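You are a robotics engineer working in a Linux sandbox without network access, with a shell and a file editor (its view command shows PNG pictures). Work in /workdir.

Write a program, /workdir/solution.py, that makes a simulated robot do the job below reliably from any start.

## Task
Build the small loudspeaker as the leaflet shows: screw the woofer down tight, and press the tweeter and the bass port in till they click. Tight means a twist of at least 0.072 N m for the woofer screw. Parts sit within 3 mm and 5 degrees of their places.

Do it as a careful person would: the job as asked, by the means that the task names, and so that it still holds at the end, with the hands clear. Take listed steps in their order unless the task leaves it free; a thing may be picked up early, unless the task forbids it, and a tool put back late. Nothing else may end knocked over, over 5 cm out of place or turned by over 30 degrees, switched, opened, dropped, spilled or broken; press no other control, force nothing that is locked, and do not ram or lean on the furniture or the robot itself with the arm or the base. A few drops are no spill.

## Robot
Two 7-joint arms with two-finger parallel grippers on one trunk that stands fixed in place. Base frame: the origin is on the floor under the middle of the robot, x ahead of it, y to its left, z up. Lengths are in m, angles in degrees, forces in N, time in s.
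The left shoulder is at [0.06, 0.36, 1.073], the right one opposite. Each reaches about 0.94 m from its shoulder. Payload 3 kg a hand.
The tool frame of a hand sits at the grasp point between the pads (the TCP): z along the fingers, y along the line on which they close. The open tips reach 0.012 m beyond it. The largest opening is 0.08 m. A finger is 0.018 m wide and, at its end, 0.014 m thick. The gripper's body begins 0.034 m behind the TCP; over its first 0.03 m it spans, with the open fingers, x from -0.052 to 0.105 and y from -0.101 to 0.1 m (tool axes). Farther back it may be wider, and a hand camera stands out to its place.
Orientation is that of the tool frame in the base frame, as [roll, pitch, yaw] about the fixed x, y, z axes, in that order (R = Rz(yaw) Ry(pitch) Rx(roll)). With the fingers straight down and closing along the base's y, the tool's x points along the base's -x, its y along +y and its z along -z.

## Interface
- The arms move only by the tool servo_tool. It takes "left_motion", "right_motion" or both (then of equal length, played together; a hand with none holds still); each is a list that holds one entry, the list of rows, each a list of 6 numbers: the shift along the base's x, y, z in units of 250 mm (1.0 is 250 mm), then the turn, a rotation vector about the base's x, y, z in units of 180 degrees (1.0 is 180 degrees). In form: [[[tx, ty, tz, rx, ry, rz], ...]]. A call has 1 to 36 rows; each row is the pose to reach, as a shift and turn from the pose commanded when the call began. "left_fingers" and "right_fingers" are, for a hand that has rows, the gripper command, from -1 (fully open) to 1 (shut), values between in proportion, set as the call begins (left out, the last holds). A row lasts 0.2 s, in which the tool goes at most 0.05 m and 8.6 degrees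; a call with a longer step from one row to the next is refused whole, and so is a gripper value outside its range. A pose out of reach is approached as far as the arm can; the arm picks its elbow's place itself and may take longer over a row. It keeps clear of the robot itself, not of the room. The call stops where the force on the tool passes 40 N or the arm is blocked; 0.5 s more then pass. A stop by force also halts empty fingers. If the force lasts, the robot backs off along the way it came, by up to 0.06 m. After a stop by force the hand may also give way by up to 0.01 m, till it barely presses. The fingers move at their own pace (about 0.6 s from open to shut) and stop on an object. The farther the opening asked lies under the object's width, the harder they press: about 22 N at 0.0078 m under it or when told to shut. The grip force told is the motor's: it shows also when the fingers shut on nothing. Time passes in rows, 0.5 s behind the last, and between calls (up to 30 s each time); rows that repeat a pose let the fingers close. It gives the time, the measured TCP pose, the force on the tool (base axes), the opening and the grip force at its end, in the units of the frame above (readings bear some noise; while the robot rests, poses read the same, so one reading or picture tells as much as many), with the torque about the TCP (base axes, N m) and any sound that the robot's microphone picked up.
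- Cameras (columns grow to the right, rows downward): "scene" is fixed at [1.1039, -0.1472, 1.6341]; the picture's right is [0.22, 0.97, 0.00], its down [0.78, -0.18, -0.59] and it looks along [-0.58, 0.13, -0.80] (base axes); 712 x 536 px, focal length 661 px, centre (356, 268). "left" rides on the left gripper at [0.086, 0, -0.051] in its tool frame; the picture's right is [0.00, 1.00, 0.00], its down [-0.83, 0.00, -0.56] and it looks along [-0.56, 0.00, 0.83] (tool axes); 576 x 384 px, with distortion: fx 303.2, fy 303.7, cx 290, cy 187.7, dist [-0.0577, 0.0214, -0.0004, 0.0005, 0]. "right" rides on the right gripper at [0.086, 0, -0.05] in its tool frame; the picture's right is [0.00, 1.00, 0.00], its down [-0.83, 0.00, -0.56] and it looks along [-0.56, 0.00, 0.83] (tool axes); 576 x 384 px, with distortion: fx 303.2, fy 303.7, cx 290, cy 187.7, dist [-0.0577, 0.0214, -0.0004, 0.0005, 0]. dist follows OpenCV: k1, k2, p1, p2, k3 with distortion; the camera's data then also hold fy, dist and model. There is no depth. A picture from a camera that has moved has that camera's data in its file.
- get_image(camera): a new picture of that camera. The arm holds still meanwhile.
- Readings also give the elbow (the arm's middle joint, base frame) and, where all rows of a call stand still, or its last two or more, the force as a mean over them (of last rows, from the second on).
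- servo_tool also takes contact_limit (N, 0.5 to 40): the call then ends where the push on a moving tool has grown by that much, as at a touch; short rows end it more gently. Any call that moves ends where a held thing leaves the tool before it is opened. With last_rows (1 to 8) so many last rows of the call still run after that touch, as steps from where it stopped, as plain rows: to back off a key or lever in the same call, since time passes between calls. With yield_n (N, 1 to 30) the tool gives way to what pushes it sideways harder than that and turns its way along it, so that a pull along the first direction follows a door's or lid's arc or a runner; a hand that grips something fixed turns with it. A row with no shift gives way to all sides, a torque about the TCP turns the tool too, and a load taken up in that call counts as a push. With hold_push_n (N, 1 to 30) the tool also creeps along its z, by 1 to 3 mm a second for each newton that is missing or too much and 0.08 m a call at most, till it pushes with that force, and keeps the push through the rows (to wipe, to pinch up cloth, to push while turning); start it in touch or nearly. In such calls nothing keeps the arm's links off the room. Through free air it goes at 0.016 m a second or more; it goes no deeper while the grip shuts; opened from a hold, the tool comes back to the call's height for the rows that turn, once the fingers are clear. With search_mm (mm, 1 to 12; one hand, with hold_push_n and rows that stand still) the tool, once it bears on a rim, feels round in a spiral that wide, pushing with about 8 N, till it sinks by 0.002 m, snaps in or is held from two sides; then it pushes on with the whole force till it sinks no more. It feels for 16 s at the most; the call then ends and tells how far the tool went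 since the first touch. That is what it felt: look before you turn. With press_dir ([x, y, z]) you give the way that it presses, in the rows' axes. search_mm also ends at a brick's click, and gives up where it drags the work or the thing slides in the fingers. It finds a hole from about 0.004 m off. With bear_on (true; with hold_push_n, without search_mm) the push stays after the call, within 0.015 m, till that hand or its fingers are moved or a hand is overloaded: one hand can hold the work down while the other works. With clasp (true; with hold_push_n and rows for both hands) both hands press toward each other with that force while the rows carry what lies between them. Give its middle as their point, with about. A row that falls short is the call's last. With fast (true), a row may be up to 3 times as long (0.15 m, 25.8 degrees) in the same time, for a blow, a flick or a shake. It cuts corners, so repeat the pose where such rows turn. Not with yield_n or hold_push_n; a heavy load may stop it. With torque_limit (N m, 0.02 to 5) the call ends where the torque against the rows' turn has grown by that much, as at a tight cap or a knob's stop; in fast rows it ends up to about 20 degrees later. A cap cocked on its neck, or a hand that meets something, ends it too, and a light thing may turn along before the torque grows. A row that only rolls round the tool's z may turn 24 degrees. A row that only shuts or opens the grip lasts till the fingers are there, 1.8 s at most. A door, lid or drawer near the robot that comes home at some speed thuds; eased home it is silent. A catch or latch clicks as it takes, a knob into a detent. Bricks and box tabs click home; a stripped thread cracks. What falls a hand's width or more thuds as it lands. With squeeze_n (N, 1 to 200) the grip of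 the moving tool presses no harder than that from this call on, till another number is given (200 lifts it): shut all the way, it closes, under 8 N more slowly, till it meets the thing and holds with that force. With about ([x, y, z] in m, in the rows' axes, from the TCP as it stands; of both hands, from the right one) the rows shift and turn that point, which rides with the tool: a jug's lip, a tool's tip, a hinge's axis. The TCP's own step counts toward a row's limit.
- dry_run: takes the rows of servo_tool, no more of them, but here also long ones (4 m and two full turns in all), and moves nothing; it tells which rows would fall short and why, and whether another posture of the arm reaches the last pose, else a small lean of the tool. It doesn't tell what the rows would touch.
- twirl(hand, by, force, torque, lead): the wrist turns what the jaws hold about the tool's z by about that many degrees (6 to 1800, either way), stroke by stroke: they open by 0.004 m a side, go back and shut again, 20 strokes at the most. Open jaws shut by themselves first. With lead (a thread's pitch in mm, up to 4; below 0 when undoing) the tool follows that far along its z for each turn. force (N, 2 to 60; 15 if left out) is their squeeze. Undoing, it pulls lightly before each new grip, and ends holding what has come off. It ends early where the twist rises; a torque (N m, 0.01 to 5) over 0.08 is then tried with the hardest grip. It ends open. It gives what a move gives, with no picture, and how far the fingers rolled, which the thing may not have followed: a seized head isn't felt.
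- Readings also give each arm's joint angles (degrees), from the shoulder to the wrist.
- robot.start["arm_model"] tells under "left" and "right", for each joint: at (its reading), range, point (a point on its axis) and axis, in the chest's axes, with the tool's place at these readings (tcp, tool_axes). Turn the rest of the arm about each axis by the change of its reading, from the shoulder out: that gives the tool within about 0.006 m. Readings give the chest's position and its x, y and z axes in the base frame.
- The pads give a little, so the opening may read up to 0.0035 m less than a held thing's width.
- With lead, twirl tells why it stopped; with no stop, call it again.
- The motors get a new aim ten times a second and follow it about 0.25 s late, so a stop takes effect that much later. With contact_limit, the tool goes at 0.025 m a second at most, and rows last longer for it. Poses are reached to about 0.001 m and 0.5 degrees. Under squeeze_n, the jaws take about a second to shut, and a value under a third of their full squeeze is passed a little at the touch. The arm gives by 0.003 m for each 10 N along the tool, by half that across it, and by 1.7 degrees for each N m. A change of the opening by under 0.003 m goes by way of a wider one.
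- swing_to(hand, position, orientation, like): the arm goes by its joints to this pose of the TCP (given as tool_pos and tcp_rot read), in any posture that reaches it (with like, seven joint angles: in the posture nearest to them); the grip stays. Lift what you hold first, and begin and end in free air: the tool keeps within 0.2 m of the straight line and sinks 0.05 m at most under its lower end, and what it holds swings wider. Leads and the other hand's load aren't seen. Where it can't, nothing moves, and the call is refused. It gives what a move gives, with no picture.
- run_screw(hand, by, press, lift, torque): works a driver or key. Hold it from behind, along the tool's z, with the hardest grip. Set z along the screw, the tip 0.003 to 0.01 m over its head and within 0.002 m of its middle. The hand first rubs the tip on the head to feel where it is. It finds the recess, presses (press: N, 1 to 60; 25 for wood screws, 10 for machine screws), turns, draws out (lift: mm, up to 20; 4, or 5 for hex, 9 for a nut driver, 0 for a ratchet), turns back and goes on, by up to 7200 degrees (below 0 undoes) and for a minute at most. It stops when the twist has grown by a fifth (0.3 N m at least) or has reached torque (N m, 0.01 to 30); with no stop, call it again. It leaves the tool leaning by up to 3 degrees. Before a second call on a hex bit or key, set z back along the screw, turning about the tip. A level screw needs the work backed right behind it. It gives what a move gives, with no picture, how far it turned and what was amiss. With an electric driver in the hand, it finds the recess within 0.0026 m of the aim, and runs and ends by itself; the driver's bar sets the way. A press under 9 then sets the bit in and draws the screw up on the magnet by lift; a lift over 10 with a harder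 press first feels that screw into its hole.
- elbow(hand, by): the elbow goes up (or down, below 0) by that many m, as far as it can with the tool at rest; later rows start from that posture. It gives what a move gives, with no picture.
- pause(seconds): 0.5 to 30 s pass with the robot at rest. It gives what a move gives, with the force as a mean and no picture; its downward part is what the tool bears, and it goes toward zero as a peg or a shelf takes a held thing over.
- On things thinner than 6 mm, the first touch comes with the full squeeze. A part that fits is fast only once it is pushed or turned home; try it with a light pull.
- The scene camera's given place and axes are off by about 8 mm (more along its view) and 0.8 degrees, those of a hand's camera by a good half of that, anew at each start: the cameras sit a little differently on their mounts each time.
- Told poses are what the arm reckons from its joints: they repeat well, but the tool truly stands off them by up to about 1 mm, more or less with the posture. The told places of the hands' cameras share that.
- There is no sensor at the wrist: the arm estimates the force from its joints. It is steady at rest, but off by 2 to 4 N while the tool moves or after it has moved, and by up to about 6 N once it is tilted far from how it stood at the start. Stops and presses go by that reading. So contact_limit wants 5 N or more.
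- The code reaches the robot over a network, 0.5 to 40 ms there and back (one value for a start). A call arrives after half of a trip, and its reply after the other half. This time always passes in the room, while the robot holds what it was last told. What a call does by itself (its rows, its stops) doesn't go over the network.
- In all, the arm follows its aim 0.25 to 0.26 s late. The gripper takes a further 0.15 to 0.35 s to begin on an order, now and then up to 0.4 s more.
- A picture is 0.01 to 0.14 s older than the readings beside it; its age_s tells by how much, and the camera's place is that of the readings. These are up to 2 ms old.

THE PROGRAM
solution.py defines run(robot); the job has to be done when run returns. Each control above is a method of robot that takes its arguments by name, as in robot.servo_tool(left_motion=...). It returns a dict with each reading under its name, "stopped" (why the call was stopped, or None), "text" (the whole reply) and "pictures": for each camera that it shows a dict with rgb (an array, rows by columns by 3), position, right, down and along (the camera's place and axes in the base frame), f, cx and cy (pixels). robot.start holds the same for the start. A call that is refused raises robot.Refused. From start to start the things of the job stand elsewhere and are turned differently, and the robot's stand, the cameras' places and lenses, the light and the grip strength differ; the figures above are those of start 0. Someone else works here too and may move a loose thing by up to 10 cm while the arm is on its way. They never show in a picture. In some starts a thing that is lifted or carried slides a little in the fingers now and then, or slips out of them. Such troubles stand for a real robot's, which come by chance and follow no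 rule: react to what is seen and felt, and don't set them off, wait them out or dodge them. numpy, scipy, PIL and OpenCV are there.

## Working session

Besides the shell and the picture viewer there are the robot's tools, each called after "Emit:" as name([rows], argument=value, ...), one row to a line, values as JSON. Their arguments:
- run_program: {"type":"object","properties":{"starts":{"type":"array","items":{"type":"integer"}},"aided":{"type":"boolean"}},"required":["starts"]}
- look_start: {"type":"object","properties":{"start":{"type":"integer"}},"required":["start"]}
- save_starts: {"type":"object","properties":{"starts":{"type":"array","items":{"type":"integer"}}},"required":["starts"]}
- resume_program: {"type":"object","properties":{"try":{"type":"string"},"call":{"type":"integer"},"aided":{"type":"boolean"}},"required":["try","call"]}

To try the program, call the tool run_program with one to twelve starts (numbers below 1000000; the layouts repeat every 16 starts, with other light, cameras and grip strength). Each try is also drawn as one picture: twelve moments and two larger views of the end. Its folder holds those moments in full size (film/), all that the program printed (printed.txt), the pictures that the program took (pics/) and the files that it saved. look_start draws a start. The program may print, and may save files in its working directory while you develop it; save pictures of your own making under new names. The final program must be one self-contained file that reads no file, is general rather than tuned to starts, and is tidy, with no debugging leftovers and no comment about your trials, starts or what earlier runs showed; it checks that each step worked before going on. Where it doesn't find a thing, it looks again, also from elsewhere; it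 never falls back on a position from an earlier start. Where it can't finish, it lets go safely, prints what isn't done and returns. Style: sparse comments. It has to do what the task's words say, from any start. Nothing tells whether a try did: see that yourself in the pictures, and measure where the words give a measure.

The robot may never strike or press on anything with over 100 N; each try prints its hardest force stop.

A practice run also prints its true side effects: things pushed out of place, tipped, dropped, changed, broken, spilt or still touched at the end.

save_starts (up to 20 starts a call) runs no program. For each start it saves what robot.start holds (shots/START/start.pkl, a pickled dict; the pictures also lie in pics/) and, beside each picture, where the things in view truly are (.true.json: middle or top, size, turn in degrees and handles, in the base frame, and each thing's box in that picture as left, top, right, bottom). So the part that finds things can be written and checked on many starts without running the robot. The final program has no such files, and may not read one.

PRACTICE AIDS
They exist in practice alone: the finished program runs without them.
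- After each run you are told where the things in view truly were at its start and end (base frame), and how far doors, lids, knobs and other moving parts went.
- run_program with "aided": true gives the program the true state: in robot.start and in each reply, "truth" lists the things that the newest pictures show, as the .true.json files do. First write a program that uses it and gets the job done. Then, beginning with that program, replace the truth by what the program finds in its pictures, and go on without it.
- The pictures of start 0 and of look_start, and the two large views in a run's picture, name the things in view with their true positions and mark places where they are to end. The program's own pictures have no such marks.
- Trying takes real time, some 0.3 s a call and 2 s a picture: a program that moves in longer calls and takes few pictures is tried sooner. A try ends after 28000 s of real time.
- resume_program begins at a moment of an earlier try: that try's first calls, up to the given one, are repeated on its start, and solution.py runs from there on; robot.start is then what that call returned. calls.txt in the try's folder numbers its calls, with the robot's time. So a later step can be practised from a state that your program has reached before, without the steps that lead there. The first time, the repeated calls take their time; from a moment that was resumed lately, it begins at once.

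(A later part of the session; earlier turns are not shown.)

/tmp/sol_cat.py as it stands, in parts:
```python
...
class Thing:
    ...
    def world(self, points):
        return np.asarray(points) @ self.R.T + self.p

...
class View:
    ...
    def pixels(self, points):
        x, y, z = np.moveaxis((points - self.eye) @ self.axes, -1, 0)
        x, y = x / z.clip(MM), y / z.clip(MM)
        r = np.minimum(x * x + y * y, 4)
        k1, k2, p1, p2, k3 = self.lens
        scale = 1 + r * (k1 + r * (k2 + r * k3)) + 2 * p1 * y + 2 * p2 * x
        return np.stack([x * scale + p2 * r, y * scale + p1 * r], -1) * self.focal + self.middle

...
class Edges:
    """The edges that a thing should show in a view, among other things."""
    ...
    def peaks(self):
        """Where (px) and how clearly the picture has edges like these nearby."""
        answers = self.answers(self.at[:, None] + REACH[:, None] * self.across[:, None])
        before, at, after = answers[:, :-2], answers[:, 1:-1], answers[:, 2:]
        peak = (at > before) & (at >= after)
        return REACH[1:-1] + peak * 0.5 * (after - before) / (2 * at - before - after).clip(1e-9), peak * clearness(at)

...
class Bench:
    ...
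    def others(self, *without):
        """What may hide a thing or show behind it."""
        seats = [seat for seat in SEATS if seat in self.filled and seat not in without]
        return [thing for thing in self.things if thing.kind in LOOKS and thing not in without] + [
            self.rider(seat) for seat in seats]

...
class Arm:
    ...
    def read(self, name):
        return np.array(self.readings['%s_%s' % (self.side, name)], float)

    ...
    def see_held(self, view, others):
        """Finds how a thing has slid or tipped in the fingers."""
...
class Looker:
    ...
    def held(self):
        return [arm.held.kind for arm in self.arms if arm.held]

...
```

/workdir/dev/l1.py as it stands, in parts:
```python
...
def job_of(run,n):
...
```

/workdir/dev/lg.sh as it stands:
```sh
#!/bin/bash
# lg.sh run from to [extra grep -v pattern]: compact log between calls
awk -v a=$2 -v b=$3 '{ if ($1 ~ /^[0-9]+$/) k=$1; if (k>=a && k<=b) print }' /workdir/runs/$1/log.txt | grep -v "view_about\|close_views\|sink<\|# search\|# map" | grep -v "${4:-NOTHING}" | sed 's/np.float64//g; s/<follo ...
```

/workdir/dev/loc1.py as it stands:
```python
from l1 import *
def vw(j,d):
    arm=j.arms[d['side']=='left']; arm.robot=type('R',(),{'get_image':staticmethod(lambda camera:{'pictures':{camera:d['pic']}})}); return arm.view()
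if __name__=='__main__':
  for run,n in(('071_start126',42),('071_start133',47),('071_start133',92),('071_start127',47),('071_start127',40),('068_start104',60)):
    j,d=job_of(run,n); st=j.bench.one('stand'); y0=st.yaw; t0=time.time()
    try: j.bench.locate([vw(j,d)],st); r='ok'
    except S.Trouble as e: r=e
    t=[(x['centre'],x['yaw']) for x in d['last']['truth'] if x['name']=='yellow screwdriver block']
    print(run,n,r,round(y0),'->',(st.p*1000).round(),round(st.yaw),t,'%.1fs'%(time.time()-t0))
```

```bash
cd /workdir && for r in 068_start119 068_start112 068_start115 071_start120 071_start124 071_start121; do echo "== $r"; awk '{ if ($1 ~ /^[0-9]+$/) k=$1; if ($0 ~ /# gauge/ || $0 ~ /# in_seat/ || $0 ~ /SETBACK/) print k, $0 }' runs/$r/log.txt | cut -c1-110 | head -14; done
```

```text
== 068_start119
70    # in_seat 0.90 woofer err [-0.4 -0.7  0. ] yaw -0.1 tilt 0.4/0 off [-0.2 -0.1  0. ] -0.1
85    # gauge 0.5 True
97    # in_seat 0.64 screw err [ 1.3  0.2 -0.2] yaw 65.1 tilt 0.2/0 off [-0.2  0.  -0.2] -0.0
112    # gauge -0.2 True
223    # in_seat 0.61 screw err [ 1.1  0.7 -0.1] yaw -61.9 tilt 0.3/0 off [ 0.3  0.1 -0.1] 0.0
244    # gauge -1.5 True
258    # in_seat 0.61 screw err [-0.3 -0.8  1.2] yaw 61.9 tilt 0.1/0 off [-0.  -0.1  1.2] -0.0
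287    # gauge -2.2 True
328    # in_seat 0.69 screw err [ 1.3  0.3 -0.8] yaw 15.8 tilt 0.1/0 off [ 0.1  0.1 -0.8] -0.0
428    # in_seat 0.56 screw err [ 0.9  0.1 -0.3] yaw -4.6 tilt 0.2/0 off [ 0.1 -0.3 -0.3] -0.0
428    # in_seat 0.61 screw err [ 1.   0.4 -0.4] yaw 7.4 tilt 0.2/0 off [ 0.4  0.3 -0.4] -0.0
428    # in_seat 0.59 screw err [ 1.   0.5 -0.5] yaw -9.6 tilt 0.0/0 off [ 0.2  0.4 -0.5] -0.0
428    # in_seat 0.54 screw err [0.8 0.4 0.1] yaw 34.4 tilt 0.2/0 off [0.1 0.1 0.1] -0.0
449    # in_seat 0.85 tweeter err [-0.2  0.3 -0.3] yaw -57.8 tilt 0.3/0 off [ 0.5 -0.1 -0.8] -0.0
== 068_start112
62    # in_seat 0.87 woofer err [ 0.3  0.  -0.2] yaw 0.2 tilt 0.2/0 off [-0.  -0.4 -0.2] 0.3
77    # gauge -0.6 True
89    # in_seat 0.65 screw err [-0.3 -0.7 -0.1] yaw 14.0 tilt 0.1/0 off [-0.1  0.1 -0.1] 0.0
109    # gauge -0.3 True
121    # in_seat 0.60 screw err [-0.2 -0.1  1.1] yaw -5.0 tilt 0.0/0 off [-0.1  0.   1.1] -0.0
136    # gauge -0.9 True
186    # in_seat 0.73 screw err [-0.3 -0.4  0.1] yaw -58.9 tilt 0.1/0 off [-0.1 -0.2  0.1] 0.0
213    # gauge -0.6 True
236    # in_seat 0.66 screw err [-0.6 -0.5 -0.2] yaw -49.2 tilt 0.1/0 off [ 0.1  0.1 -0.2] -0.0
326    # in_seat 0.68 screw err [ 0.5 -0.9 -0.2] yaw 65.0 tilt 0.3/0 off [-0.  -0.2 -0.2] -0.0
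326    # in_seat 0.55 screw err [ 0.8 -0.7 -0.2] yaw 32.0 tilt 0.1/0 off [ 0.2  0.1 -0.2] -0.0
326    # in_seat 0.54 screw err [ 0.6 -0.6 -0.2] yaw -72.0 tilt 0.2/0 off [-0.1  0.2 -0.2] 0.0
326    # in_seat 0.62 screw err [ 0.8 -0.9 -0.3] yaw -78.0 tilt 0.1/0 off [ 0.2 -0.2 -0.3] -0.0
346    # in_seat 0.85 tweeter err [ 0.1 -0.1 -0.1] yaw -18.0 tilt 0.3/0 off [ 0.2  0.  -0.6] 0.0
== 068_start115
75    # in_seat 0.90 woofer err [-0.7 -0.5 -0.1] yaw -0.0 tilt 0.4/0 off [ 0.5 -0.  -0.1] 0.5
91    # gauge -0.2 True
103    # in_seat 0.58 screw err [ 0.   0.5 -0.2] yaw -49.5 tilt 0.1/0 off [ 0.1  0.2 -0.2] -0.0
124    # gauge -0.5 True
164    # in_seat 0.60 screw err [-0.7 -0.4 -0.2] yaw -45.5 tilt 0.2/0 off [ 0.2 -0.1 -0.2] 0.0
184    # gauge -0.2 True
224    # in_seat 0.42 screw err [0.5 0.8 0.1] yaw -35.5 tilt 0.1/0 off [-0.3 -0.1  0.1] 0.0
241    # gauge -0.5 True
253    # in_seat 0.56 screw err [-1.1 -0.2 -0.2] yaw 21.6 tilt 0.1/0 off [ 0.1 -0.3 -0.2] 0.0
340    # in_seat 0.58 screw err [-0.1 -0.9  0.3] yaw 60.4 tilt 0.3/0 off [-0.  -0.6  0.3] 0.0
340    # in_seat 0.52 screw err [-0.8  0.5 -0.5] yaw 56.4 tilt 0.1/0 off [ 0.   0.2 -0.5] -0.0
340    # in_seat 0.52 screw err [-0.8 -0.1  0.1] yaw -71.6 tilt 0.3/0 off [-0.1  0.3  0.1] 0.0
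340    # in_seat 0.60 screw err [ 0.  -0.9 -0.4] yaw 44.4 tilt 0.2/0 off [ 0.1 -0.3 -0.4] -0.0
361    # in_seat 0.86 tweeter err [-0.4  0.9 -0.6] yaw -55.6 tilt 0.1/0 off [ 0.  -0.1 -1.1] -0.0
== 071_start120
59    # in_seat 0.90 woofer err [ 0.1 -1.3 -0.3] yaw 0.0 tilt 0.5/0 off [-0.1 -0.2 -0.3] 0.0
73    # gauge -0.5 True
85    # in_seat 0.51 screw err [-0.3 -1.7 -0.9] yaw -74.1 tilt 0.2/0 off [ 0.1 -0.2 -0.9] 0.0
102    # gauge -1.5 True
139    # in_seat 0.52 screw err [ 0.  -1.2  0.1] yaw 47.0 tilt 0.1/0 off [-0.1  0.   0.1] -0.0
153    # gauge -0.3 True
165    # in_seat 0.53 screw err [-0.4 -0.9 -0.3] yaw -18.1 tilt 0.1/0 off [-0.1  0.4 -0.3] -0.0
192    # gauge -0.6 True
204    # in_seat 0.60 screw err [-0.5 -1.6  0. ] yaw -80.7 tilt 0.1/0 off [-0.1 -0.1  0. ] 0.0
293    # in_seat 0.58 screw err [-0.4  0.6  0.3] yaw 39.3 tilt 0.1/0 off [ 0.  -0.4  0.3] 0.0
293    # in_seat 0.58 screw err [-0.   1.5 -0.6] yaw -44.7 tilt 0.2/0 off [ 0.2  0.3 -0.6] -0.0
293    # in_seat 0.58 screw err [-0.4  1.6 -0.3] yaw 78.3 tilt 0.0/0 off [ 0.   0.4 -0.3] -0.0
293    # in_seat 0.61 screw err [ 0.2  1.  -0.8] yaw 17.3 tilt 0.2/0 off [ 0.4  0.  -0.8] -0.0
313    # in_seat 0.74 tweeter err [-0.4 -1.2  0.2] yaw -84.8 tilt 0.4/0 off [ 0.1 -0.2 -0.3] 0.0
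== 071_start124
69    # in_seat 0.90 woofer err [ 0.3 -0.1 -0.1] yaw -0.1 tilt 0.4/0 off [-0.1 -0.4 -0.1] -0.0
83    # gauge 0.2 True
95    # in_seat 0.62 screw err [ 0.2 -0.7 -0.2] yaw -73.1 tilt 0.1/0 off [ 0.1  0.3 -0.2] -0.0
115    # gauge 2.2 True
155    # in_seat 0.59 screw err [-0.  -0.7 -0.3] yaw 81.9 tilt 0.2/0 off [ 0.2 -0.  -0.3] -0.0
169    # gauge -0.6 True
181    # in_seat 0.51 screw err [-0.5 -0.5 -0.2] yaw -20.1 tilt 0.1/0 off [-0.2  0.3 -0.2] -0.0
211    # gauge 1.5 True
223    # in_seat 0.62 screw err [ 0.3 -0.8  1.1] yaw -19.1 tilt 0.1/0 off [-0.   0.2  1.1] -0.0
314    # in_seat 0.62 screw err [ 0.  -1.2 -0.1] yaw 82.8 tilt 0.1/0 off [-0.  -0.1 -0.1] -0.0
314    # in_seat 0.54 screw err [ 0.3 -1.2 -0.2] yaw 4.8 tilt 0.1/0 off [ 0.   0.1 -0.2] -0.0
314    # in_seat 0.53 screw err [ 0.5 -0.6 -0.5] yaw 74.8 tilt 0.2/0 off [ 0.3  0.5 -0.5] 0.0
314    # in_seat 0.58 screw err [ 0.2 -1.4 -0.2] yaw 22.8 tilt 0.0/0 off [ 0.1 -0.1 -0.2] -0.0
335    # in_seat 0.86 tweeter err [ 0.3 -0.9 -0.6] yaw 7.7 tilt 0.1/0 off [ 0.1 -0.1 -1.1] 0.0
== 071_start121
71    # in_seat 0.88 woofer err [ 0.5  0.6 -0.5] yaw 0.2 tilt 0.4/0 off [-0.   0.3 -0.5] 0.1
85    # gauge -1.4 True
99    # in_seat 0.59 screw err [ 0.8  0.2 -0.6] yaw 49.1 tilt 0.1/0 off [-0.1  0.2 -0.6] -0.0
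116    # gauge -2.3 True
128    # in_seat 0.72 screw err [-0.9  0.9  0.2] yaw -50.9 tilt 0.1/0 off [-0.2 -0.3  0.2] 0.0
154    # gauge -0.4 True
184    # in_seat 0.59 screw err [ 0.6  0.2 -0.3] yaw 82.8 tilt 0.0/0 off [ 0.3 -0.  -0.3] -0.0
211    # gauge 1.1 True
336    # SETBACK Trouble('the screw did not go in') 
366    # gauge 4.6 True
378    # in_seat 0.70 screw err [-0.2 -0.4 -0.3] yaw -66.4 tilt 0.2/0 off [ 0.1  0.1 -0.3] 0.0
491    # in_seat 0.71 screw err [ 0.2 -0.7 -0.3] yaw 31.7 tilt 0.2/0 off [-0.1 -0.  -0.3] 0.0
491    # in_seat 0.56 screw err [-0.6 -0.8 -0.2] yaw 57.7 tilt 0.1/0 off [ 0.1  0.  -0.2] -0.0
491    # in_seat 0.54 screw err [-0.6 -0.5 -0.4] yaw -6.3 tilt 0.2/0 off [-0.   0.2 -0.4] -0.0
```

```bash
cd /workdir && W=165 dev/lg.sh 068_start119 100 225 "rise<\|pic \|move<" | head -90
```

```text
100 l feel<grasp<take [0.8371,0.0725,0.7579] [-179.6,20.0,-159.9] w0.0191 q[20,74,4,50,-25,43,57] 
101 l feel<grasp<take [0.8358,0.0728,0.7516] [-179.7,20.0,-159.9] w0.0191 q[20,75,4,49,-25,43,57] 
102 l fingers<grasp<take [0.8358,0.0728,0.7517] [-179.7,20.0,-159.9] w0.008 q[20,75,4,49,-25,43,57] 
103 l fingers<grasp<take [0.8358,0.0728,0.7517] [-179.7,20.0,-159.9] w0.008 q[20,75,4,49,-25,43,57] 
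   # place (1,(119.99999999999999),(0.002))
   # locate 0.78 cabinet err [0.5 0.5 0. ] yaw 0.1 tilt 0.0/0
   # held 0.37 screw err [-0.8  2.8  0.1] yaw 52.3 tilt 0.5/1
110 l feel<gauge<gauge<gauge_beside<fit [0.604,0.0031,0.8524] [179.7,19.3,-40.2] w0.008 q[-6,63,58,80,-49,86,-162] ['touch']
111 l feel<gauge<gauge<gauge_beside<fit [0.6041,0.003,0.8524] [179.7,19.3,-40.2] w0.008 q[-6,63,58,80,-49,86,-162] ['touch']
   # gauge -0.2 True
   # locate 0.77 cabinet err [0.8 0.4 0. ] yaw 0.1 tilt 0.0/0
   # held 0.43 screw err [-0.6  2.8  0.3] yaw 51.9 tilt 0.3/1
119 l feel [0.5919,0.0032,0.8555] [179.7,19.3,-39.7] w0.008 q[-7,62,59,83,-48,85,-161] ['touch']
120 l feel [0.592,0.0032,0.8555] [179.7,19.3,-39.7] w0.008 q[-7,61,59,83,-48,85,-161] ['touch']
   # locate 0.77 cabinet err [0.6 0.6 0. ] yaw 0.1 tilt 0.0/0
   # held 0.35 screw err [-1.   2.   0.1] yaw 51.9 tilt 0.5/0
128 l feel [0.5896,0.002,0.8554] [179.3,18.8,-39.9] w0.008 q[-7,61,59,84,-47,84,-160] ['touch']
129 l feel [0.5897,0.002,0.8554] [179.3,18.8,-39.9] w0.008 q[-7,61,59,84,-47,84,-160] ['touch']
   # locate 0.78 cabinet err [0.9 0.7 0. ] yaw 0.1 tilt 0.0/0
   # held 0.40 screw err [-0.5  2.9 -0.7] yaw 52.1 tilt 0.6/0
137 l feel [0.5922,0.0035,0.8554] [178.7,18.5,-40.4] w0.008 q[-7,61,58,84,-47,83,-161] ['touch']
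138 l feel [0.5922,0.0037,0.8554] [178.7,18.5,-40.4] w0.008 q[-7,61,58,84,-47,83,-162] ['touch']
   # locate 0.76 cabinet err [1.1 0.2 0. ] yaw 0.1 tilt 0.0/0
   # held 0.34 screw err [-0.8  2.8 -0.4] yaw 52.1 tilt 0.7/0
146 l feel [0.5907,0.0024,0.8556] [178.7,18.5,-40.4] w0.008 q[-7,60,58,84,-46,83,-161] ['touch']
147 l feel [0.5908,0.0024,0.8556] [178.7,18.5,-40.4] w0.008 q[-7,60,58,84,-46,83,-161] ['touch']
   # locate 0.77 cabinet err [1.  0.6 0. ] yaw 0.1 tilt 0.0/0
   # held 0.42 screw err [-0.5  2.  -0.6] yaw 52.1 tilt 0.1/1
155 l feel [0.5921,0.003,0.8555] [178.2,17.9,-40.5] w0.008 q[-7,60,58,85,-46,82,-162] ['touch']
156 l feel [0.5922,0.0031,0.8555] [178.2,17.9,-40.5] w0.008 q[-7,60,58,85,-46,82,-162] ['touch']
   # locate 0.77 cabinet err [1.  0.4 0. ] yaw 0.1 tilt 0.0/0
   # held 0.44 screw err [-0.4  2.1 -0.5] yaw 52.6 tilt 0.8/1
164 l feel [0.5935,0.0038,0.8555] [177.5,17.8,-40.8] w0.008 q[-8,60,58,85,-46,82,-162] ['touch']
165 l feel [0.5936,0.0037,0.8555] [177.5,17.8,-40.8] w0.008 q[-8,60,58,85,-46,82,-163] ['touch']
   # locate 0.76 cabinet err [0.9 0.6 0. ] yaw 0.1 tilt 0.0/0
   # held 0.43 screw err [-1.2  2.9 -0.1] yaw 52.0 tilt 0.4/1
173 l feel [0.5911,0.0014,0.8556] [178.1,17.4,-40.6] w0.008 q[-7,60,57,86,-46,81,-162] ['touch']
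174 l feel [0.5912,0.0013,0.8556] [178.1,17.4,-40.6] w0.008 q[-7,60,57,86,-46,81,-162] ['touch']
   # locate 0.77 cabinet err [0.8 0.4 0. ] yaw 0.1 tilt 0.0/0
   # held 0.42 screw err [-1.2  2.4 -0.3] yaw 52.5 tilt 0.3/1
182 l feel [0.5911,0.0058,0.8553] [178.1,17.4,-40.7] w0.008 q[-8,59,57,86,-45,80,-162] ['touch']
183 l feel [0.5911,0.0058,0.8553] [178.2,17.4,-40.7] w0.008 q[-8,59,57,86,-45,80,-162] ['touch']
   # locate 0.77 cabinet err [0.8 0.8 0. ] yaw 0.1 tilt 0.0/0
   # held 0.39 screw err [-0.5  2.6  0.1] yaw 51.9 tilt 0.4/1
191 l feel [0.5885,0.0028,0.8555] [178.2,16.8,-40.1] w0.008 q[-8,58,57,87,-45,79,-161] ['touch']
192 l feel [0.5886,0.0028,0.8555] [178.2,16.8,-40.2] w0.008 q[-8,58,57,87,-45,79,-161] ['touch']
   # locate 0.78 cabinet err [0.7 0.5 0. ] yaw 0.2 tilt 0.0/0
   # held 0.37 screw err [-0.5  2.4 -0.5] yaw 51.9 tilt 0.6/2
200 l feel [0.5899,0.0012,0.8553] [178.4,16.8,-40.0] w0.008 q[-7,58,57,87,-45,79,-162] ['touch']
201 l feel [0.59,0.0012,0.8553] [178.4,16.8,-40.0] w0.008 q[-7,58,56,87,-45,79,-162] ['touch']
   # locate 0.77 cabinet err [0.9 0.5 0. ] yaw 0.1 tilt 0.0/0
   # held 0.43 screw err [-1.3  2.4 -0.2] yaw 51.9 tilt 0.0/2
209 l feel [0.5925,0.0055,0.8557] [178.4,16.3,-40.5] w0.008 q[-8,58,56,87,-45,79,-162] ['touch']
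210 l feel [0.5926,0.0055,0.8557] [178.4,16.3,-40.5] w0.008 q[-8,58,56,87,-45,79,-162] ['touch']
   # locate 0.77 cabinet err [0.8 0.4 0. ] yaw 0.1 tilt 0.0/0
   # held 0.45 screw err [-0.8  2.5 -0.2] yaw 52.0 tilt 0.4/2
218 l feel [0.589,0.0049,0.8501] [178.5,15.9,-40.0] w0.008 q[-8,58,56,89,-45,77,-161] 
219 l feel [0.5891,0.0048,0.847] [178.5,15.9,-40.0] w0.008 q[-8,58,56,89,-45,77,-161] 
   # held 0.48 screw err [-0.8  3.1 -0. ] yaw 52.5 tilt 0.2/2
221 l fingers<release<fit [0.5891,0.0049,0.8472] [178.5,15.8,-40.0] w0.019 q[-8,58,56,89,-45,77,-161] 
   # locate 0.77 cabinet err [0.7 0.6 0. ] yaw 0.1 tilt 0.0/0
   # in_seat 0.61 screw err [ 1.1  0.7 -0.1] yaw -61.9 tilt 0.3/0 off [ 0.3  0.1 -0.1] 0.0
224 l retreat<park<reach<approach<grasp<take [0.589,0.0049,1.1994] [178.5,15.8,-40.0] w0.019 q[4,44,62,50,-34,118,-171] 
225 l swing_home<retreat<park<reach<approach<grasp<take [0.5,0.31,1.2896] [-180.0,0.2,-180.0] w0.019 q[2,-19,4,107,1,92,5] 
```

```bash
cd /workdir && grep -n " pic " runs/068_start119/log.txt | awk -F: '{print $2}' | awk '$1>=95 && $1<=135' ; cat dev/l1.py; cat dev/vis.py; cat src/d1_looks.py
```

```text
97 pic 28 left fit
99 pic 29 left grasp<take<fetch<fit
107 pic 30 left aim<gauge_beside<fit
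114 pic 31 left aim<insert<fit
123 pic 32 left aim<insert<fit
132 pic 33 left aim<insert<fit
from h1 import *
def job_of(run,n):
    d=pk(run,n); st=pickle.load(open('/workdir/shots/%s/start.pkl'%(int(run.split('start')[1])%16),'rb'))
    class R:
        start=st
        class Refused(Exception): pass
    j=S.Job(R); j.readings.update(d['last']); s=d['state']; b=j.bench; T=lambda t:t and S.Thing(*t)
    b.things=[T(t) for t in s['things']]; b.corners,b.floor=s['corners'],s['floor']; b.filled,b.fast,j.tried=({S.SEATS[i] for i in s[k]} for k in('filled','fast','tried'))
    for a,h,p,m in zip(j.arms,s['held'],s['pinch'],s['mounts']): a.held,a.pinch=T(h),p; a.mount[:]=m
    return j,d
if __name__=='__main__':
    j,d=job_of('043_start15',10); t=j.bench.one('port'); print(t.p,t.R[:,2],t.tilt)
    g=S.LOOSE_GRIPS['port']; P,c=S.grasps(t,g); print(len(P)); H=S.posed(S.hand_balls(.08),P); ok=S.clearance(H,[j.bench.table])>.0015; print(ok.sum())
    for o in j.bench.obstacles(t):
        k=S.clearance(H,[o])>.004; print(o.kind,o.p,(k&ok).sum())
    ok&=S.clearance(H,j.bench.obstacles(t))>.004; print(ok.sum())
import sys; sys.path.insert(0,'/workdir/dev')
from tw import *; import cv2,os; from pv import tile
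S=load_src()
np.set_printoptions(precision=2,suppress=True,linewidth=170)
MID={'cabinet':.05,'woofer':.023,'tweeter':.0125,'port':.0325,'screw':.01,'stand':.035,'block':.012,'hand driver':.015,'leaflet':.133,'driver':.153,'rack':.013}
KIND['valve rack']='rack'
def pk(run,n): return pickle.load(open('/workdir/runs/%s/p%03d.pkl'%(run,n),'rb'))
def count(run): return len(glob.glob('/workdir/runs/%s/p*.pkl'%run))
def tool(d):
    L=d['last']; s=d['side']; return np.array(L[s+'_tool_pos']),S.Rotation.from_euler('xyz',L[s+'_tcp_rot'],degrees=True).as_matrix(),L[s+'_grip_width']
def view(d,mounts):
    p,R,w=tool(d)
    F=[S.Thing('finger',p+R[:,1]*s*w/2,R*[s,s,1]) for s in(-1,1)]
    return S.View(d['pic'],mounts[d['side']],F)
def true_things(d):
    out=[]
    for t in d['last']['truth']:
        k=KIND.get(t['name'])
        if not k: continue
        p=np.array(t['centre'])-S.UP*MID[k]; R=S.turn(t['yaw'])
        if abs(p[2]-.73)<.0011: p[2]=.73
        if k=='driver':
            sh=[x for x in d['last']['truth'] if x['name'].endswith('shaft')]
            if sh: p=np.array(sh[0]['pivot'])
        if k=='hand driver': p=p-R[:,0]*0.102+S.UP*.0155; R=R@S.turn(0,90)
        if k=='leaflet': p=p-R[:,1]*0.0965; R=R@S.turn(0,0,60)
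        th=S.Thing(k,p,R); th.true_tilt=t.get('tilt',0); out.append(th)
    return out
def overlay(v,things,sel=None,k=2,crop=None,gain=1,raw=None):
    im=cv2.resize(np.clip((v.rgb if raw is None else raw)[...,::-1]*gain,0,255).astype(np.uint8),None,fx=k,fy=k,interpolation=cv2.INTER_CUBIC); A=[]
    for t in sel or things:
        e=S.Edges(v,t,[o for o in things if o is not t])
        if not len(e): continue
        o,s=e.peaks(); m=(s*np.exp(-.5*o**2)).max(1); A.append(e.at)
        for u,x in zip(e.at,m): cv2.circle(im,tuple(int(c) for c in np.round((u+.5)*k-.5)),1 if k>1.5 else 0,(0,255,0) if x>.4 else (0,0,255),-1)
    if crop:
        A=A or [v.pixels(sel[0].p[None])]
        A=np.vstack(A); c=((A.min(0)+A.max(0))/2*k).astype(int); im=cv2.copyMakeBorder(im,crop,crop,crop,crop,0); im=im[c[1]+crop//2:c[1]+crop*3//2,c[0]+crop//2:c[0]+crop*3//2]
    return np.ascontiguousarray(im[::-1,::-1])


# ---------------------------------------------------------------- what things look like

# Brightness and warmth (red less blue); metal may show as anything.
PAINTS = {'grey': (0.55, 0.05), 'black': (0.1, 0.0), 'hole': (0.1, 0.0), 'beige': (1.0, 0.15), 'yellow': (0.55, 0.75),
          'wood': (0.66, 0.44), 'walnut': (0.32, 0.25), 'red': (0.3, 0.5), 'metal': (0.6, 0.0), 'finger': (0.0, 0.0)}
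COLOURS = np.array(list(PAINTS.values()))
GREY, METAL, FINGER = (list(PAINTS).index(name) for name in ('grey', 'metal', 'finger'))


def lathe(paint, *profile, at=(0, 0)):
    """The bands of a turned shape, from (radius, height) pairs in mm."""
    return [(paint, (*at, r0, z0, r1, z1 + 0.01 * (z0 == z1))) for (r0, z0), (r1, z1) in zip(profile, profile[1:])]


def bores(wall, floor, across, low, high, places):
    """Holes through a brick; one without a floor is open below."""
    return [face for at in places for face in lathe(wall, (across / 2, high), (across / 2, low), at=at)
            + (lathe(floor, (across / 2, low), (0, low), at=at) if floor else [])]


def brick(paint, *size, at=(0, 0)):
    return [(paint, box(*size, at))]


class Look:
    """A thing's painted faces and the edges that they may show."""

    def __init__(self, spacing, *groups):
        faces = sorted(sum(groups, []), key=lambda face: isinstance(face[1], Solid))
        self.paints = np.array([list(PAINTS).index(paint) for paint, _ in faces])
        self.bands = np.array([shape for _, shape in faces if not isinstance(shape, Solid)]).reshape(-1, 6) * MM
        bricks = [shape for _, shape in faces if isinstance(shape, Solid)]
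        self.middles = np.array([shape.middle for shape in bricks]).reshape(-1, 3)
        self.halves = np.array([shape.half for shape in bricks]).reshape(-1, 3)
        self.holes = self.bands[(self.bands[:, 2] == self.bands[:, 4]) & (self.bands[:, 3] > self.bands[:, 5]), :3]
        self.spacing = spacing * MM
        edges = []
        for x, y, r, z in np.unique(np.vstack([self.bands[:, :4], self.bands[:, [0, 1, 4, 5]]]), axis=0):
            if r:
                angles = np.linspace(0, 2 * np.pi, max(12, int(2 * np.pi * r / self.spacing)), endpoint=False)
                c, s = np.cos(angles), np.sin(angles)
                edges.append(np.c_[x + r * c, y + r * s, z + 0 * c, -s, c, 0 * c])
        for middle, half in zip(self.middles, self.halves):
            edges += [self.line(middle + a * half, middle + b * half)
                      for a, b in itertools.combinations(CORNERS, 2) if a @ b == 1]
        edges = np.vstack(edges)
        self.edges = edges[np.sort(np.unique(edges[:, :3].round(4), axis=0, return_index=True)[1])]
        low, high = self.edges[:, :3].min(0), self.edges[:, :3].max(0)
        self.centre, self.radius = (low + high) / 2, length(high - low) / 2

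    def line(self, a, b):
        count = int(length(b - a) / self.spacing) + 1
        points = a + np.outer(np.arange(count) + 0.5, b - a) / count
        return np.c_[points, np.tile((b - a) / length(b - a), (count, 1))]

    def contours(self, eye):
        """Points and directions of the edges, with the limbs of the round faces as seen from eye."""
        edges = [self.edges]
        for x, y, r0, z0, r1, z1 in self.bands[np.abs(self.bands[:, 5] - self.bands[:, 3]) > 1.5 * MM]:
            share = (r0 + (r1 - r0) * (eye[2] - z0) / (z1 - z0)) / np.hypot(eye[0] - x, eye[1] - y)
            for side in (-1, 1) if abs(share) < 1 else ():
                angle = np.arctan2(eye[1] - y, eye[0] - x) + side * np.arccos(share)
                edges.append(self.line(*(np.array([x + r * np.cos(angle), y + r * np.sin(angle), z])
                                         for r, z in ((r0, z0), (r1, z1)))))
        return np.hsplit(np.vstack(edges), 2)

    def cast(self, eye, rays):
        """How far along each ray the first face lies, and which one it is."""
        x, y, r0, z0, r1, z1 = self.bands.T
        dx, dy, dz = rays.T[..., None]
        slope = (r1 - r0) / (z1 - z0)
        r = r0 + slope * (eye[2] - z0)
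        a = dx ** 2 + dy ** 2 - (slope * dz) ** 2
        b = (eye[0] - x) * dx + (eye[1] - y) * dy - r * slope * dz
        with np.errstate(all='ignore'):
            root = np.sqrt(b * b - a * ((eye[0] - x) ** 2 + (eye[1] - y) ** 2 - r * r))
            both = np.array([root - b, -root - b]) / a
            z = eye[2] + both * dz
            bands = np.where((both > 0) & ((z - z0) * (z - z1) <= 0), both, np.inf).min(0)
            middle, half = (self.middles - eye) / rays[:, None], np.abs(self.halves / rays[:, None])
            enter, leave = (middle - half).max(2), (middle + half).min(2)
        solid = (enter < leave) & (enter > 0)
        for x, y, r in self.holes:
            solid &= np.hypot(eye[0] + enter * dx - x, eye[1] + enter * dy - y) > r
        depths = np.c_[bands, np.where(solid, enter, np.inf)]
        return depths.min(1), depths.argmin(1)


SQUARE = grid((-1, 1), (-1, 1))
LOOKS = {
    'cabinet': Look(3, brick('walnut', 110, 200, 0, 88), brick('grey', 110, 200, 88, 99.99),
                    brick('beige', 110, 200, 99.99, 100), bores('grey', 'hole', 52.2, 88, 100, [(0, 0)]),
                    bores('grey', 'hole', 30.3, 88, 100, [(0, 67.5)]), bores('grey', 'hole', 26.3, 88, 100, [(0, -67.5)]),
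                    bores('hole', 'hole', 5, 88, 100, SQUARE * 31)),
    'woofer': Look(2.5, lathe('grey', (0, 0), (22, 0), (22, 16)), lathe('black', (22, 16), (25, 34)),
                   brick('black', 74, 74, 34, 37), bores('black', None, 6, 34, 37, SQUARE * 31),
                   lathe('black', (29, 37), (29, 45), (26.5, 46.5), (22.5, 44)), lathe('yellow', (22.5, 44), (8, 37.8)),
                   lathe('black', (8, 37.8), (6.5, 40.2), (3.5, 42), (0, 42.7))),
    'tweeter': Look(2, lathe('grey', (0, 0), (14.8, 0), (14.8, 15.2)),
                    lathe('black', (14.8, 15.2), (21, 15.2), (21, 25), (19.7, 25.7), (10, 19.4)),
                    lathe('grey', (10, 19.4), (7.8, 22.5), (4, 24.5), (0, 25.3))),
    'port': Look(2, lathe('black', (0, 0), (12.6, 0), (12.6, 60.2), (17.9, 60.2), (17.9, 65), (0, 65))),
    'screw': Look(0.8, lathe('metal', (0, 0), (2.4, 0), (2.4, 16), (4.25, 16), (4.25, 19.1), (3.6, 20), (2.6, 20), (0, 18))),
    'driver': Look(2.5, lathe('metal', (0, 0), (2.9, 5), (2.9, 92.5)), lathe('black', (2.9, 92.5), (14, 92.5), (14, 115.5)),
                   brick('yellow', 41.6, 31, 115.5, 217.5), brick('yellow', 31, 41.6, 115.5, 217.5),
                   *[lathe('yellow', (0, 116), (5.3, 116), (5.3, 217), (0, 217), at=at) for at in SQUARE * 15.5],
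                   brick('black', 41.62, 26.4, 125.4, 190.3), brick('red', 7.5, 18, 99.3, 107.3, at=(0, -22))),
    'stand': Look(3, brick('wood', 105, 70, 0, 70), bores('hole', 'hole', 10, 60, 70, [(0, 0)])),
    'block': Look(3, brick('wood', 144, 36, 0, 24), bores('hole', 'hole', 4.7, 14, 24, grid((-54, -18, 18, 54), (0,)))),
    'hand driver': Look(3, lathe('yellow', (0, 0), (9, 1), (14, 8), (16, 18)),
                        lathe('black', (16, 18), (16, 45), (11, 78)), lathe('yellow', (11, 78), (12, 98), (3, 103)),
                        lathe('metal', (2.5, 103), (2.5, 195), (0, 204))),
    'rack': Look(4, brick('wood', 116, 208, 0, 27)),
    'leaflet': Look(6, brick('beige', 426, 308, 0, 2, at=(0, 158))),
    'finger': Look(9, brick('finger', 20, 16, -10, 13, at=(0, 7.5)), brick('finger', 23, 26, -45, -6, at=(0, 18))),
}


def centre(thing):
    return thing.world(LOOKS[thing.kind].centre)
```

```bash
cd /workdir/dev && cat > hv.py <<'EOF'
from loc1 import *
# hv.py run:pic ... : held screw crops: raw, before fit, after fit, at true place
def true_pose(j,d,arm):
    c=[x for x in d['last']['truth'] if x['name']=='woofer screw']; L=arm.load
    x=min(c,key=lambda x:np.linalg.norm(np.array(x['centre'])-L.p)); return x
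ims=[]
for a in sys.argv[1:]:
    run,n=a.split(':'); j,d=job_of(run,int(n)); arm=j.arms[d['side']=='left']; v=vw(j,d)
    b=arm.load; arm.see_held(v,j.bench.others()); f=arm.load; x=true_pose(j,d,arm)
    t=S.Thing('screw',np.array(x['centre'])-[0,0,.01],np.eye(3))
    c=v.pixels(f.world([0,0,.01])[None])[0]; k=8; H=26
    row=[]
    for th in(None,f,t):
        im=d['pic']['rgb'][...,::-1]; im=cv2.resize(np.uint8(255*(im/255.)**.7),None,fx=k,fy=k,interpolation=cv2.INTER_CUBIC)
        if th:
            e=S.Edges(v,th,j.bench.others()); o,s=e.peaks(); m=(s*np.exp(-.5*o**2)).max(1)
            for u,xx in zip(e.at,m): cv2.circle(im,tuple(int(q) for q in np.round((u+.5)*k-.5)),2,(0,255,0) if xx>.4 else (0,0,255),-1)
        cx,cy=(c*k).astype(int); im=im[cy-40*k:cy+40*k,cx-22*k:cx+22*k][::-1,::-1]; row.append(cv2.resize(im,(220,400)))
    ims.append(np.hstack(row)); print(a,d['tag'],'held',arm.held.p*1000,'lean %.1f'%arm.lean,'err',(f.p-t.p)*1000,x.get('tilt'))
while len(ims)%2: ims.append(0*ims[0])
cv2.imwrite('/tmp/o.png',np.vstack([np.hstack(ims[i:i+2]) for i in range(0,len(ims),2)]))
EOF
for r in 068_start112 068_start115 071_start120 071_start124 071_start121; do echo $r; grep " pic " ../runs/$r/log.txt | grep "aim<" | awk '{printf "%s:%s:%s ", $1,$3,substr($5,5,3)}'; echo; done; python hv.py 068_start119:30 068_start119:31 068_start119:32 068_start119:26
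```

```text
068_start112
52:20:ins 72:23:gau 79:24:ins 98:28:gau 101:29:gau 104:30:gau 111:31:ins 131:35:gau 138:36:ins 140:37:ins 149:38:ins 158:39:ins 167:40:ins 176:41:ins 208:47:gau 215:48:ins 217:49:ins 226:50:ins 248:55:dri 263:56:dri 278:57:dri 294:58:dri 311:59:ins 337:65:ins 365:70:ins 
068_start115
65:24:ins 86:27:gau 93:28:ins 116:32:gau 119:33:gau 126:34:ins 134:35:ins 143:36:ins 145:37:ins 154:38:ins 176:42:gau 179:43:gau 187:44:ins 196:45:ins 205:46:ins 214:47:ins 236:51:gau 243:52:ins 265:57:dri 280:58:dri 295:59:dri 310:60:dri 325:61:ins 352:67:ins 382:72:ins 
071_start120
50:20:ins 68:23:gau 75:24:ins 94:28:gau 97:29:gau 104:30:ins 112:31:ins 120:32:ins 129:33:ins 148:37:gau 155:38:ins 187:44:gau 194:45:ins 216:50:dri 233:51:dri 248:52:dri 264:53:dri 278:54:ins 304:60:ins 335:65:ins 337:66:ins 346:67:ins 355:68:ins 364:69:ins 373:70:ins 382:71:ins 391:72:ins 400:73:ins 409:74:ins 418:75:ins 427:76:ins 435:77:ins 444:78:ins 
071_start124
60:22:ins 78:25:gau 85:26:ins 107:30:gau 110:31:gau 117:32:ins 126:33:ins 135:34:ins 145:35:ins 164:39:gau 171:40:ins 206:47:gau 213:48:ins 234:53:dri 249:54:dri 264:55:dri 279:56:dri 297:57:ins 299:58:ins 326:64:ins 356:69:ins 365:70:ins 374:71:ins 383:72:ins 392:73:ins 401:74:ins 410:75:ins 419:76:ins 428:77:ins 437:78:ins 446:79:ins 455:80:ins 464:81:ins 
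071_start121
62:22:ins 80:25:gau 87:26:ins 89:27:ins 111:31:gau 118:32:ins 149:38:gau 156:39:ins 165:40:ins 174:41:ins 206:47:gau 213:48:ins 215:49:ins 224:50:ins 233:51:ins 242:52:ins 251:53:ins 260:54:ins 269:55:ins 279:56:ins 289:57:ins 299:58:ins 309:59:ins 319:60:ins 329:61:ins 361:71:gau 368:72:ins 412:81:dri 429:82:dri 444:83:dri 458:84:dri 473:85:ins 475:86:ins 503:92:ins 532:97:ins 
068_start119:30 aim<gauge_beside<fit held [ 1.63 -0.7  23.26] lean -19.5 err [-0.82  2.87  0.08] 1
068_start119:31 aim<insert<fit held [ 1.84 -0.86 23.39] lean -19.1 err [-0.61  2.83  0.31] 1
068_start119:32 aim<insert<fit held [ 1.71 -1.03 23.12] lean -18.8 err [-1.01  2.12  0.09] 0
068_start119:26 aim<insert<fit held [ 3.92 -0.29 22.35] lean -14.7 err [0.5  0.31 0.19] 1
```

View /tmp/o.png

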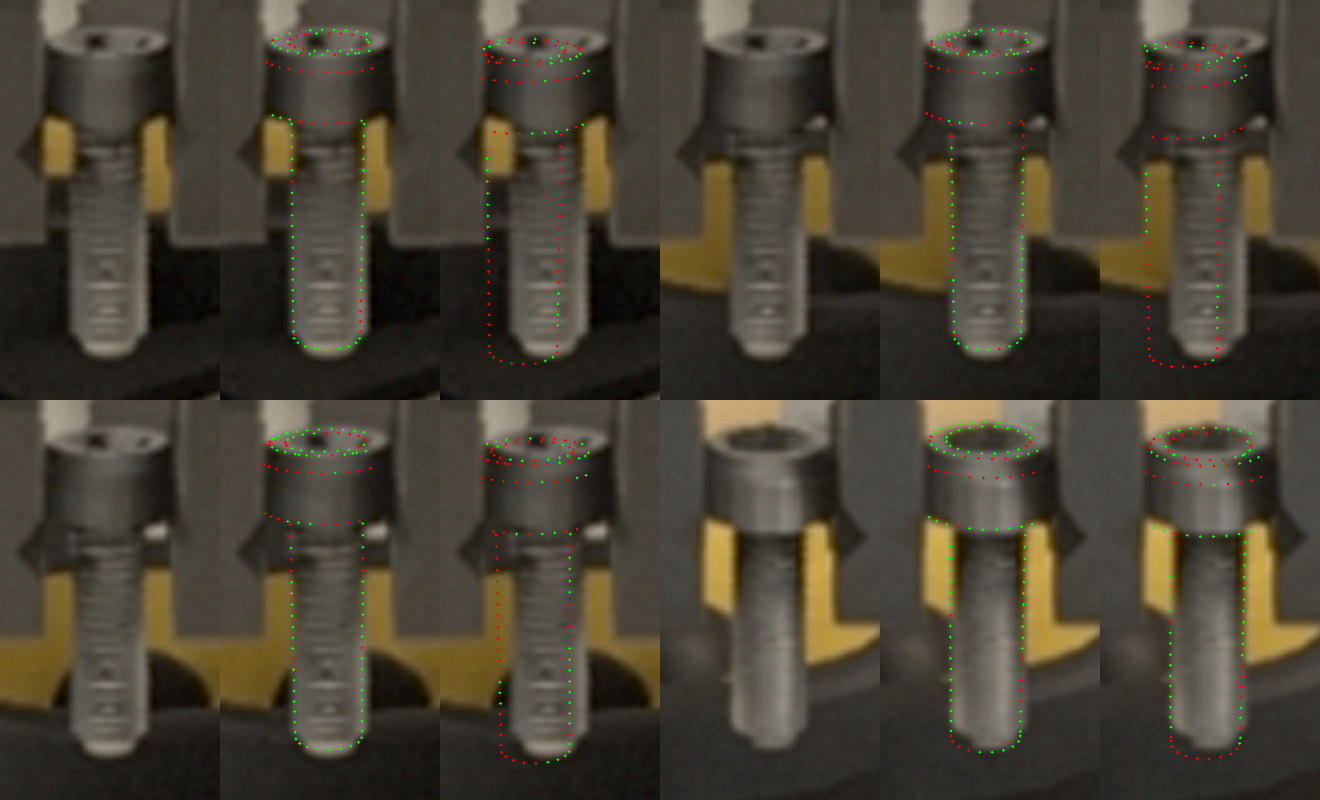

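```bash
cd /workdir && cat > dev/st1.py <<'EOF'
import re,glob,sys,numpy as np
np.set_printoptions(precision=1,suppress=True)
# per insertion: number of tries, relative error in hand frame at first try
for f in sorted(sum([glob.glob('/workdir/runs/%s_*/log.txt'%p) for p in sys.argv[1:]],[])):
    tries=0; L=open(f).read().split('\n'); cab=held=None; first=None; prev=''; rels=[]
    for l in L:
        m=re.match(r'\s+# (locate|held) (\S+) (\w[\w ]*?) err \[(.*?)\].*tilt (\S+)/(\S+)',l)
        if m:
            e=np.array(m[4].split(),float)
            if m[1]=='locate': cab=e
            else: held=(m[3],e,float(m[2]),m[5],m[6])
            continue
        if re.match(r'\d+ t',l):
            t=l.split()[3]
            if t.startswith('sink<insert') and not prev.startswith('sink<insert'):
                rot=eval(re.findall(r'\[.*?\]',l)[1]); yaw=np.radians(rot[2]+180)
                if held is not None and cab is not None:
                    r=held[1]-cab; rel=np.array([r[0]*np.cos(yaw)+r[1]*np.sin(yaw),-r[0]*np.sin(yaw)+r[1]*np.cos(yaw)])
                    rels.append((held[0],rel,-rot[1],held[2],held[3],held[4],l.split()[0]))
            if ('release' in t or 'set_down' in t or 'view_about' in t) and rels:
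                k=rels[0]; 
                if len(rels)>1 or '-a' in sys.argv: print(f.split('/')[3],k[6],k[0],'tries',len(rels),'pitch %.0f'%k[2],'share',k[3],'rel',k[1],rels[-1][1],'tilt',k[4],k[5])
                rels=[]
            prev=t
EOF
python dev/st1.py 06? 07? | column -t | cut -c1-150; python dev/st1.py 06? 07? -a | awk '{n[$3]++; if($5>1) m[$3]++; if ($5>4) b[$3]++} END{for(k in n) print k,n[k],m[k],b[k]}'
```

```text
driver 27  
woofer 29  
port 26 4 3
screw 118 16 3
tweeter 29 1 bash: column: command not found
Exception ignored on flushing sys.stdout:
BrokenPipeError: [Errno 32] Broken pipe
```

```bash
cd /workdir && python dev/st1.py 05? 06? 07? | cut -c1-150; echo; python dev/st1.py 06? 07? -a | grep " port "
```

```text
051_start1 106 screw tries 3 pitch 5 share 0.42 rel [-0.4 -1.2] [-0.4 -0.3] tilt 0.1 6
051_start14 192 screw tries 8 pitch -19 share 0.4 rel [-1.6  0.1] [-7.   0.9] tilt 3.6 4
054_start1 102 screw tries 9 pitch 4 share 0.44 rel [0.  1.1] [0.3 1.4] tilt 0.1 4
054_start1 579 port tries 4 pitch 6 share 0.73 rel [ 0.6 -0.3] [ 0.9 -0.4] tilt 0.8 1
054_start2 85 screw tries 3 pitch 2 share 0.38 rel [ 0.6 -0.6] [ 1.  -0.5] tilt 0.4 3
054_start4 311 port tries 4 pitch 11 share 0.74 rel [1.8 0.6] [0.8 0.4] tilt 1.7 1
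054_start7 84 screw tries 4 pitch -14 share 0.41 rel [2.8 0.2] [ 2.3 -0.6] tilt 0.4 4
054_start7 208 screw tries 4 pitch 14 share 0.41 rel [0.6 0.2] [ 1.5 -1.1] tilt 2.5 5
055_start4 919 screw tries 13 pitch 44 share 0.19 rel [-3.8  1. ] [-4.6 -0.5] tilt 0.1 27
055_start4 1166 screw tries 7 pitch -24 share 0.29 rel [-0.9 -0.1] [0.8 0.1] tilt 2.4 30
055_start4 1332 screw tries 13 pitch -36 share 0.33 rel [1.5 0.6] [2.3 0.2] tilt 0.4 8
055_start9 785 screw tries 5 pitch -6 share 0.38 rel [-0.2 -0.6] [ 0.  -0.6] tilt 2.6 6
057_start4 126 screw tries 4 pitch -5 share 0.39 rel [ 1.6 -0.7] [ 1.5 -0.3] tilt 0.3 5
057_start8 249 screw tries 4 pitch -0 share 0.46 rel [ 0.5 -0.7] [-0.  -0.1] tilt 0.1 3
062_start107 187 screw tries 4 pitch -19 share 0.49 rel [ 1.2 -0.8] [1.  0.3] tilt 0.5 6
062_start108 151 screw tries 4 pitch -4 share 0.4 rel [1.3 0.1] [0.5 0.5] tilt 0.1 5
062_start108 361 port tries 6 pitch -7 share 0.65 rel [0.3 0.4] [-0.5  0.5] tilt 3.1 1
063_start104 25 screw tries 4 pitch 6 share 0.37 rel [ 1.7 -0.7] [1.5 0.3] tilt 0.2 8
068_start112 142 screw tries 5 pitch 39 share 0.26 rel [-1.3  0.2] [-1.   0.4] tilt 0.6 7
068_start112 219 screw tries 2 pitch -9 share 0.47 rel [-0.3 -0.4] [ 0.7 -0.1] tilt 0.3 5
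068_start114 94 screw tries 4 pitch -14 share 0.39 rel [ 0.4 -0.7] [ 1.7 -0.5] tilt 1.2 1
068_start115 128 screw tries 4 pitch -5 share 0.45 rel [0.7 0.3] [ 0.5 -0.7] tilt 0.1 2
068_start115 189 screw tries 4 pitch 19 share 0.4 rel [ 1.5 -0.3] [-0.   0.9] tilt 0.5 4
068_start116 128 screw tries 4 pitch -15 share 0.47 rel [ 0.6 -0.4] [ 1.5 -0.5] tilt 0.2 2
068_start119 116 screw tries 12 pitch -19 share 0.43 rel [ 2.6 -1. ] [ 2.6 -0.6] tilt 0.3 1
068_start119 291 screw tries 4 pitch 15 share 0.53 rel [-0.4 -0.1] [0. 0.] tilt 0.5 4
071_start118 397 tweeter tries 3 pitch -52 share 0.59 rel [ 4.2 -0.8] [ 3.8 -0.8] tilt 0.8 5
071_start120 106 screw tries 4 pitch 20 share 0.34 rel [0.9 0.7] [0.7 0.3] tilt 0.9 5
071_start120 339 port tries 13 pitch -8 share 0.57 rel [-1.2 -0.4] [-1.2 -0.4] tilt 2.0 1
071_start121 158 screw tries 3 pitch -9 share 0.38 rel [ 2.8 -1.6] [ 1.1 -0.7] tilt 2.4 4
071_start121 217 screw tries 13 pitch -32 share 0.53 rel [-2.3  1.4] [-4.   0.7] tilt 0.3 7
071_start122 78 screw tries 2 pitch -9 share 0.41 rel [-1.1 -0.1] [ 0.5 -0.2] tilt 0.5 3
071_start124 119 screw tries 4 pitch -5 share 0.42 rel [ 1.8 -0. ] [ 1.6 -0.7] tilt 0.7 6
071_start124 358 port tries 13 pitch -7 share 0.64 rel [-1.2  0.1] [-1.   0.2] tilt 2.9 1
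071_start125 377 port tries 4 pitch 6 share 0.73 rel [ 1.8 -0.5] [ 0.5 -0.1] tilt 0.5 1

061_start13 56 port tries 1 pitch -7 share 0.19 rel [ 2.3 -0.6] [ 2.3 -0.6] tilt 1.6 4
062_start102 321 port tries 1 pitch -0 share 0.7 rel [-0.8 -0.9] [-0.8 -0.9] tilt 0.9 1
062_start105 458 port tries 1 pitch 10 share 0.78 rel [-0.7  0.4] [-0.7  0.4] tilt 1.0 1
062_start106 342 port tries 1 pitch 9 share 0.81 rel [-1.4  0.1] [-1.4  0.1] tilt 0.4 1
062_start107 357 port tries 1 pitch 4 share 0.82 rel [-0.7 -0.1] [-0.7 -0.1] tilt 1.4 1
062_start108 361 port tries 6 pitch -7 share 0.65 rel [0.3 0.4] [-0.5  0.5] tilt 3.1 1
062_start109 478 port tries 1 pitch 5 share 0.8 rel [ 0.3 -0.6] [ 0.3 -0.6] tilt 1.1 1
062_start110 415 port tries 1 pitch -0 share 0.77 rel [ 0.6 -0.1] [ 0.6 -0.1] tilt 0.6 0
068_start104 544 port tries 1 pitch 30 share 0.64 rel [-1.   0.3] [-1.   0.3] tilt 1.0 0
068_start111 363 port tries 1 pitch 4 share 0.8 rel [ 0.2 -0.8] [ 0.2 -0.8] tilt 1.2 1
068_start112 367 port tries 1 pitch -0 share 0.72 rel [-0.5 -0. ] [-0.5 -0. ] tilt 0.9 0
068_start113 352 port tries 1 pitch 4 share 0.79 rel [-0.7  0.2] [-0.7  0.2] tilt 1.3 1
068_start114 392 port tries 1 pitch 5 share 0.78 rel [-0.1 -0.8] [-0.1 -0.8] tilt 0.5 0
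068_start115 384 port tries 1 pitch 4 share 0.8 rel [0.2 0.3] [0.2 0.3] tilt 1.2 1
068_start116 349 port tries 1 pitch 12 share 0.77 rel [ 1.3 -0.5] [ 1.3 -0.5] tilt 1.3 0
068_start119 472 port tries 1 pitch 5 share 0.77 rel [-0.6 -0.5] [-0.6 -0.5] tilt 0.7 0
070_start117 178 port tries 1 pitch 4 share 0.8 rel [-0.1  0.1] [-0.1  0.1] tilt 1.4 1
071_start120 339 port tries 13 pitch -8 share 0.57 rel [-1.2 -0.4] [-1.2 -0.4] tilt 2.0 1
071_start121 534 port tries 1 pitch 9 share 0.78 rel [-0.  -0.6] [-0.  -0.6] tilt 1.1 0
071_start122 326 port tries 1 pitch 9 share 0.81 rel [-0.3 -0.1] [-0.3 -0.1] tilt 1.4 1
071_start123 339 port tries 1 pitch 5 share 0.78 rel [-0.4 -0.3] [-0.4 -0.3] tilt 1.2 0
071_start124 358 port tries 13 pitch -7 share 0.64 rel [-1.2  0.1] [-1.   0.2] tilt 2.9 1
071_start125 377 port tries 4 pitch 6 share 0.73 rel [ 1.8 -0.5] [ 0.5 -0.1] tilt 0.5 1
071_start126 362 port tries 1 pitch -1 share 0.74 rel [-1.  -0.4] [-1.  -0.4] tilt 1.2 1
071_start127 347 port tries 1 pitch 4 share 0.79 rel [-1.3 -0.5] [-1.3 -0.5] tilt 1.4 1
071_start133 610 port tries 1 pitch 4 share 0.82 rel [-0.5 -0.7] [-0.5 -0.7] tilt 1.9 1
```

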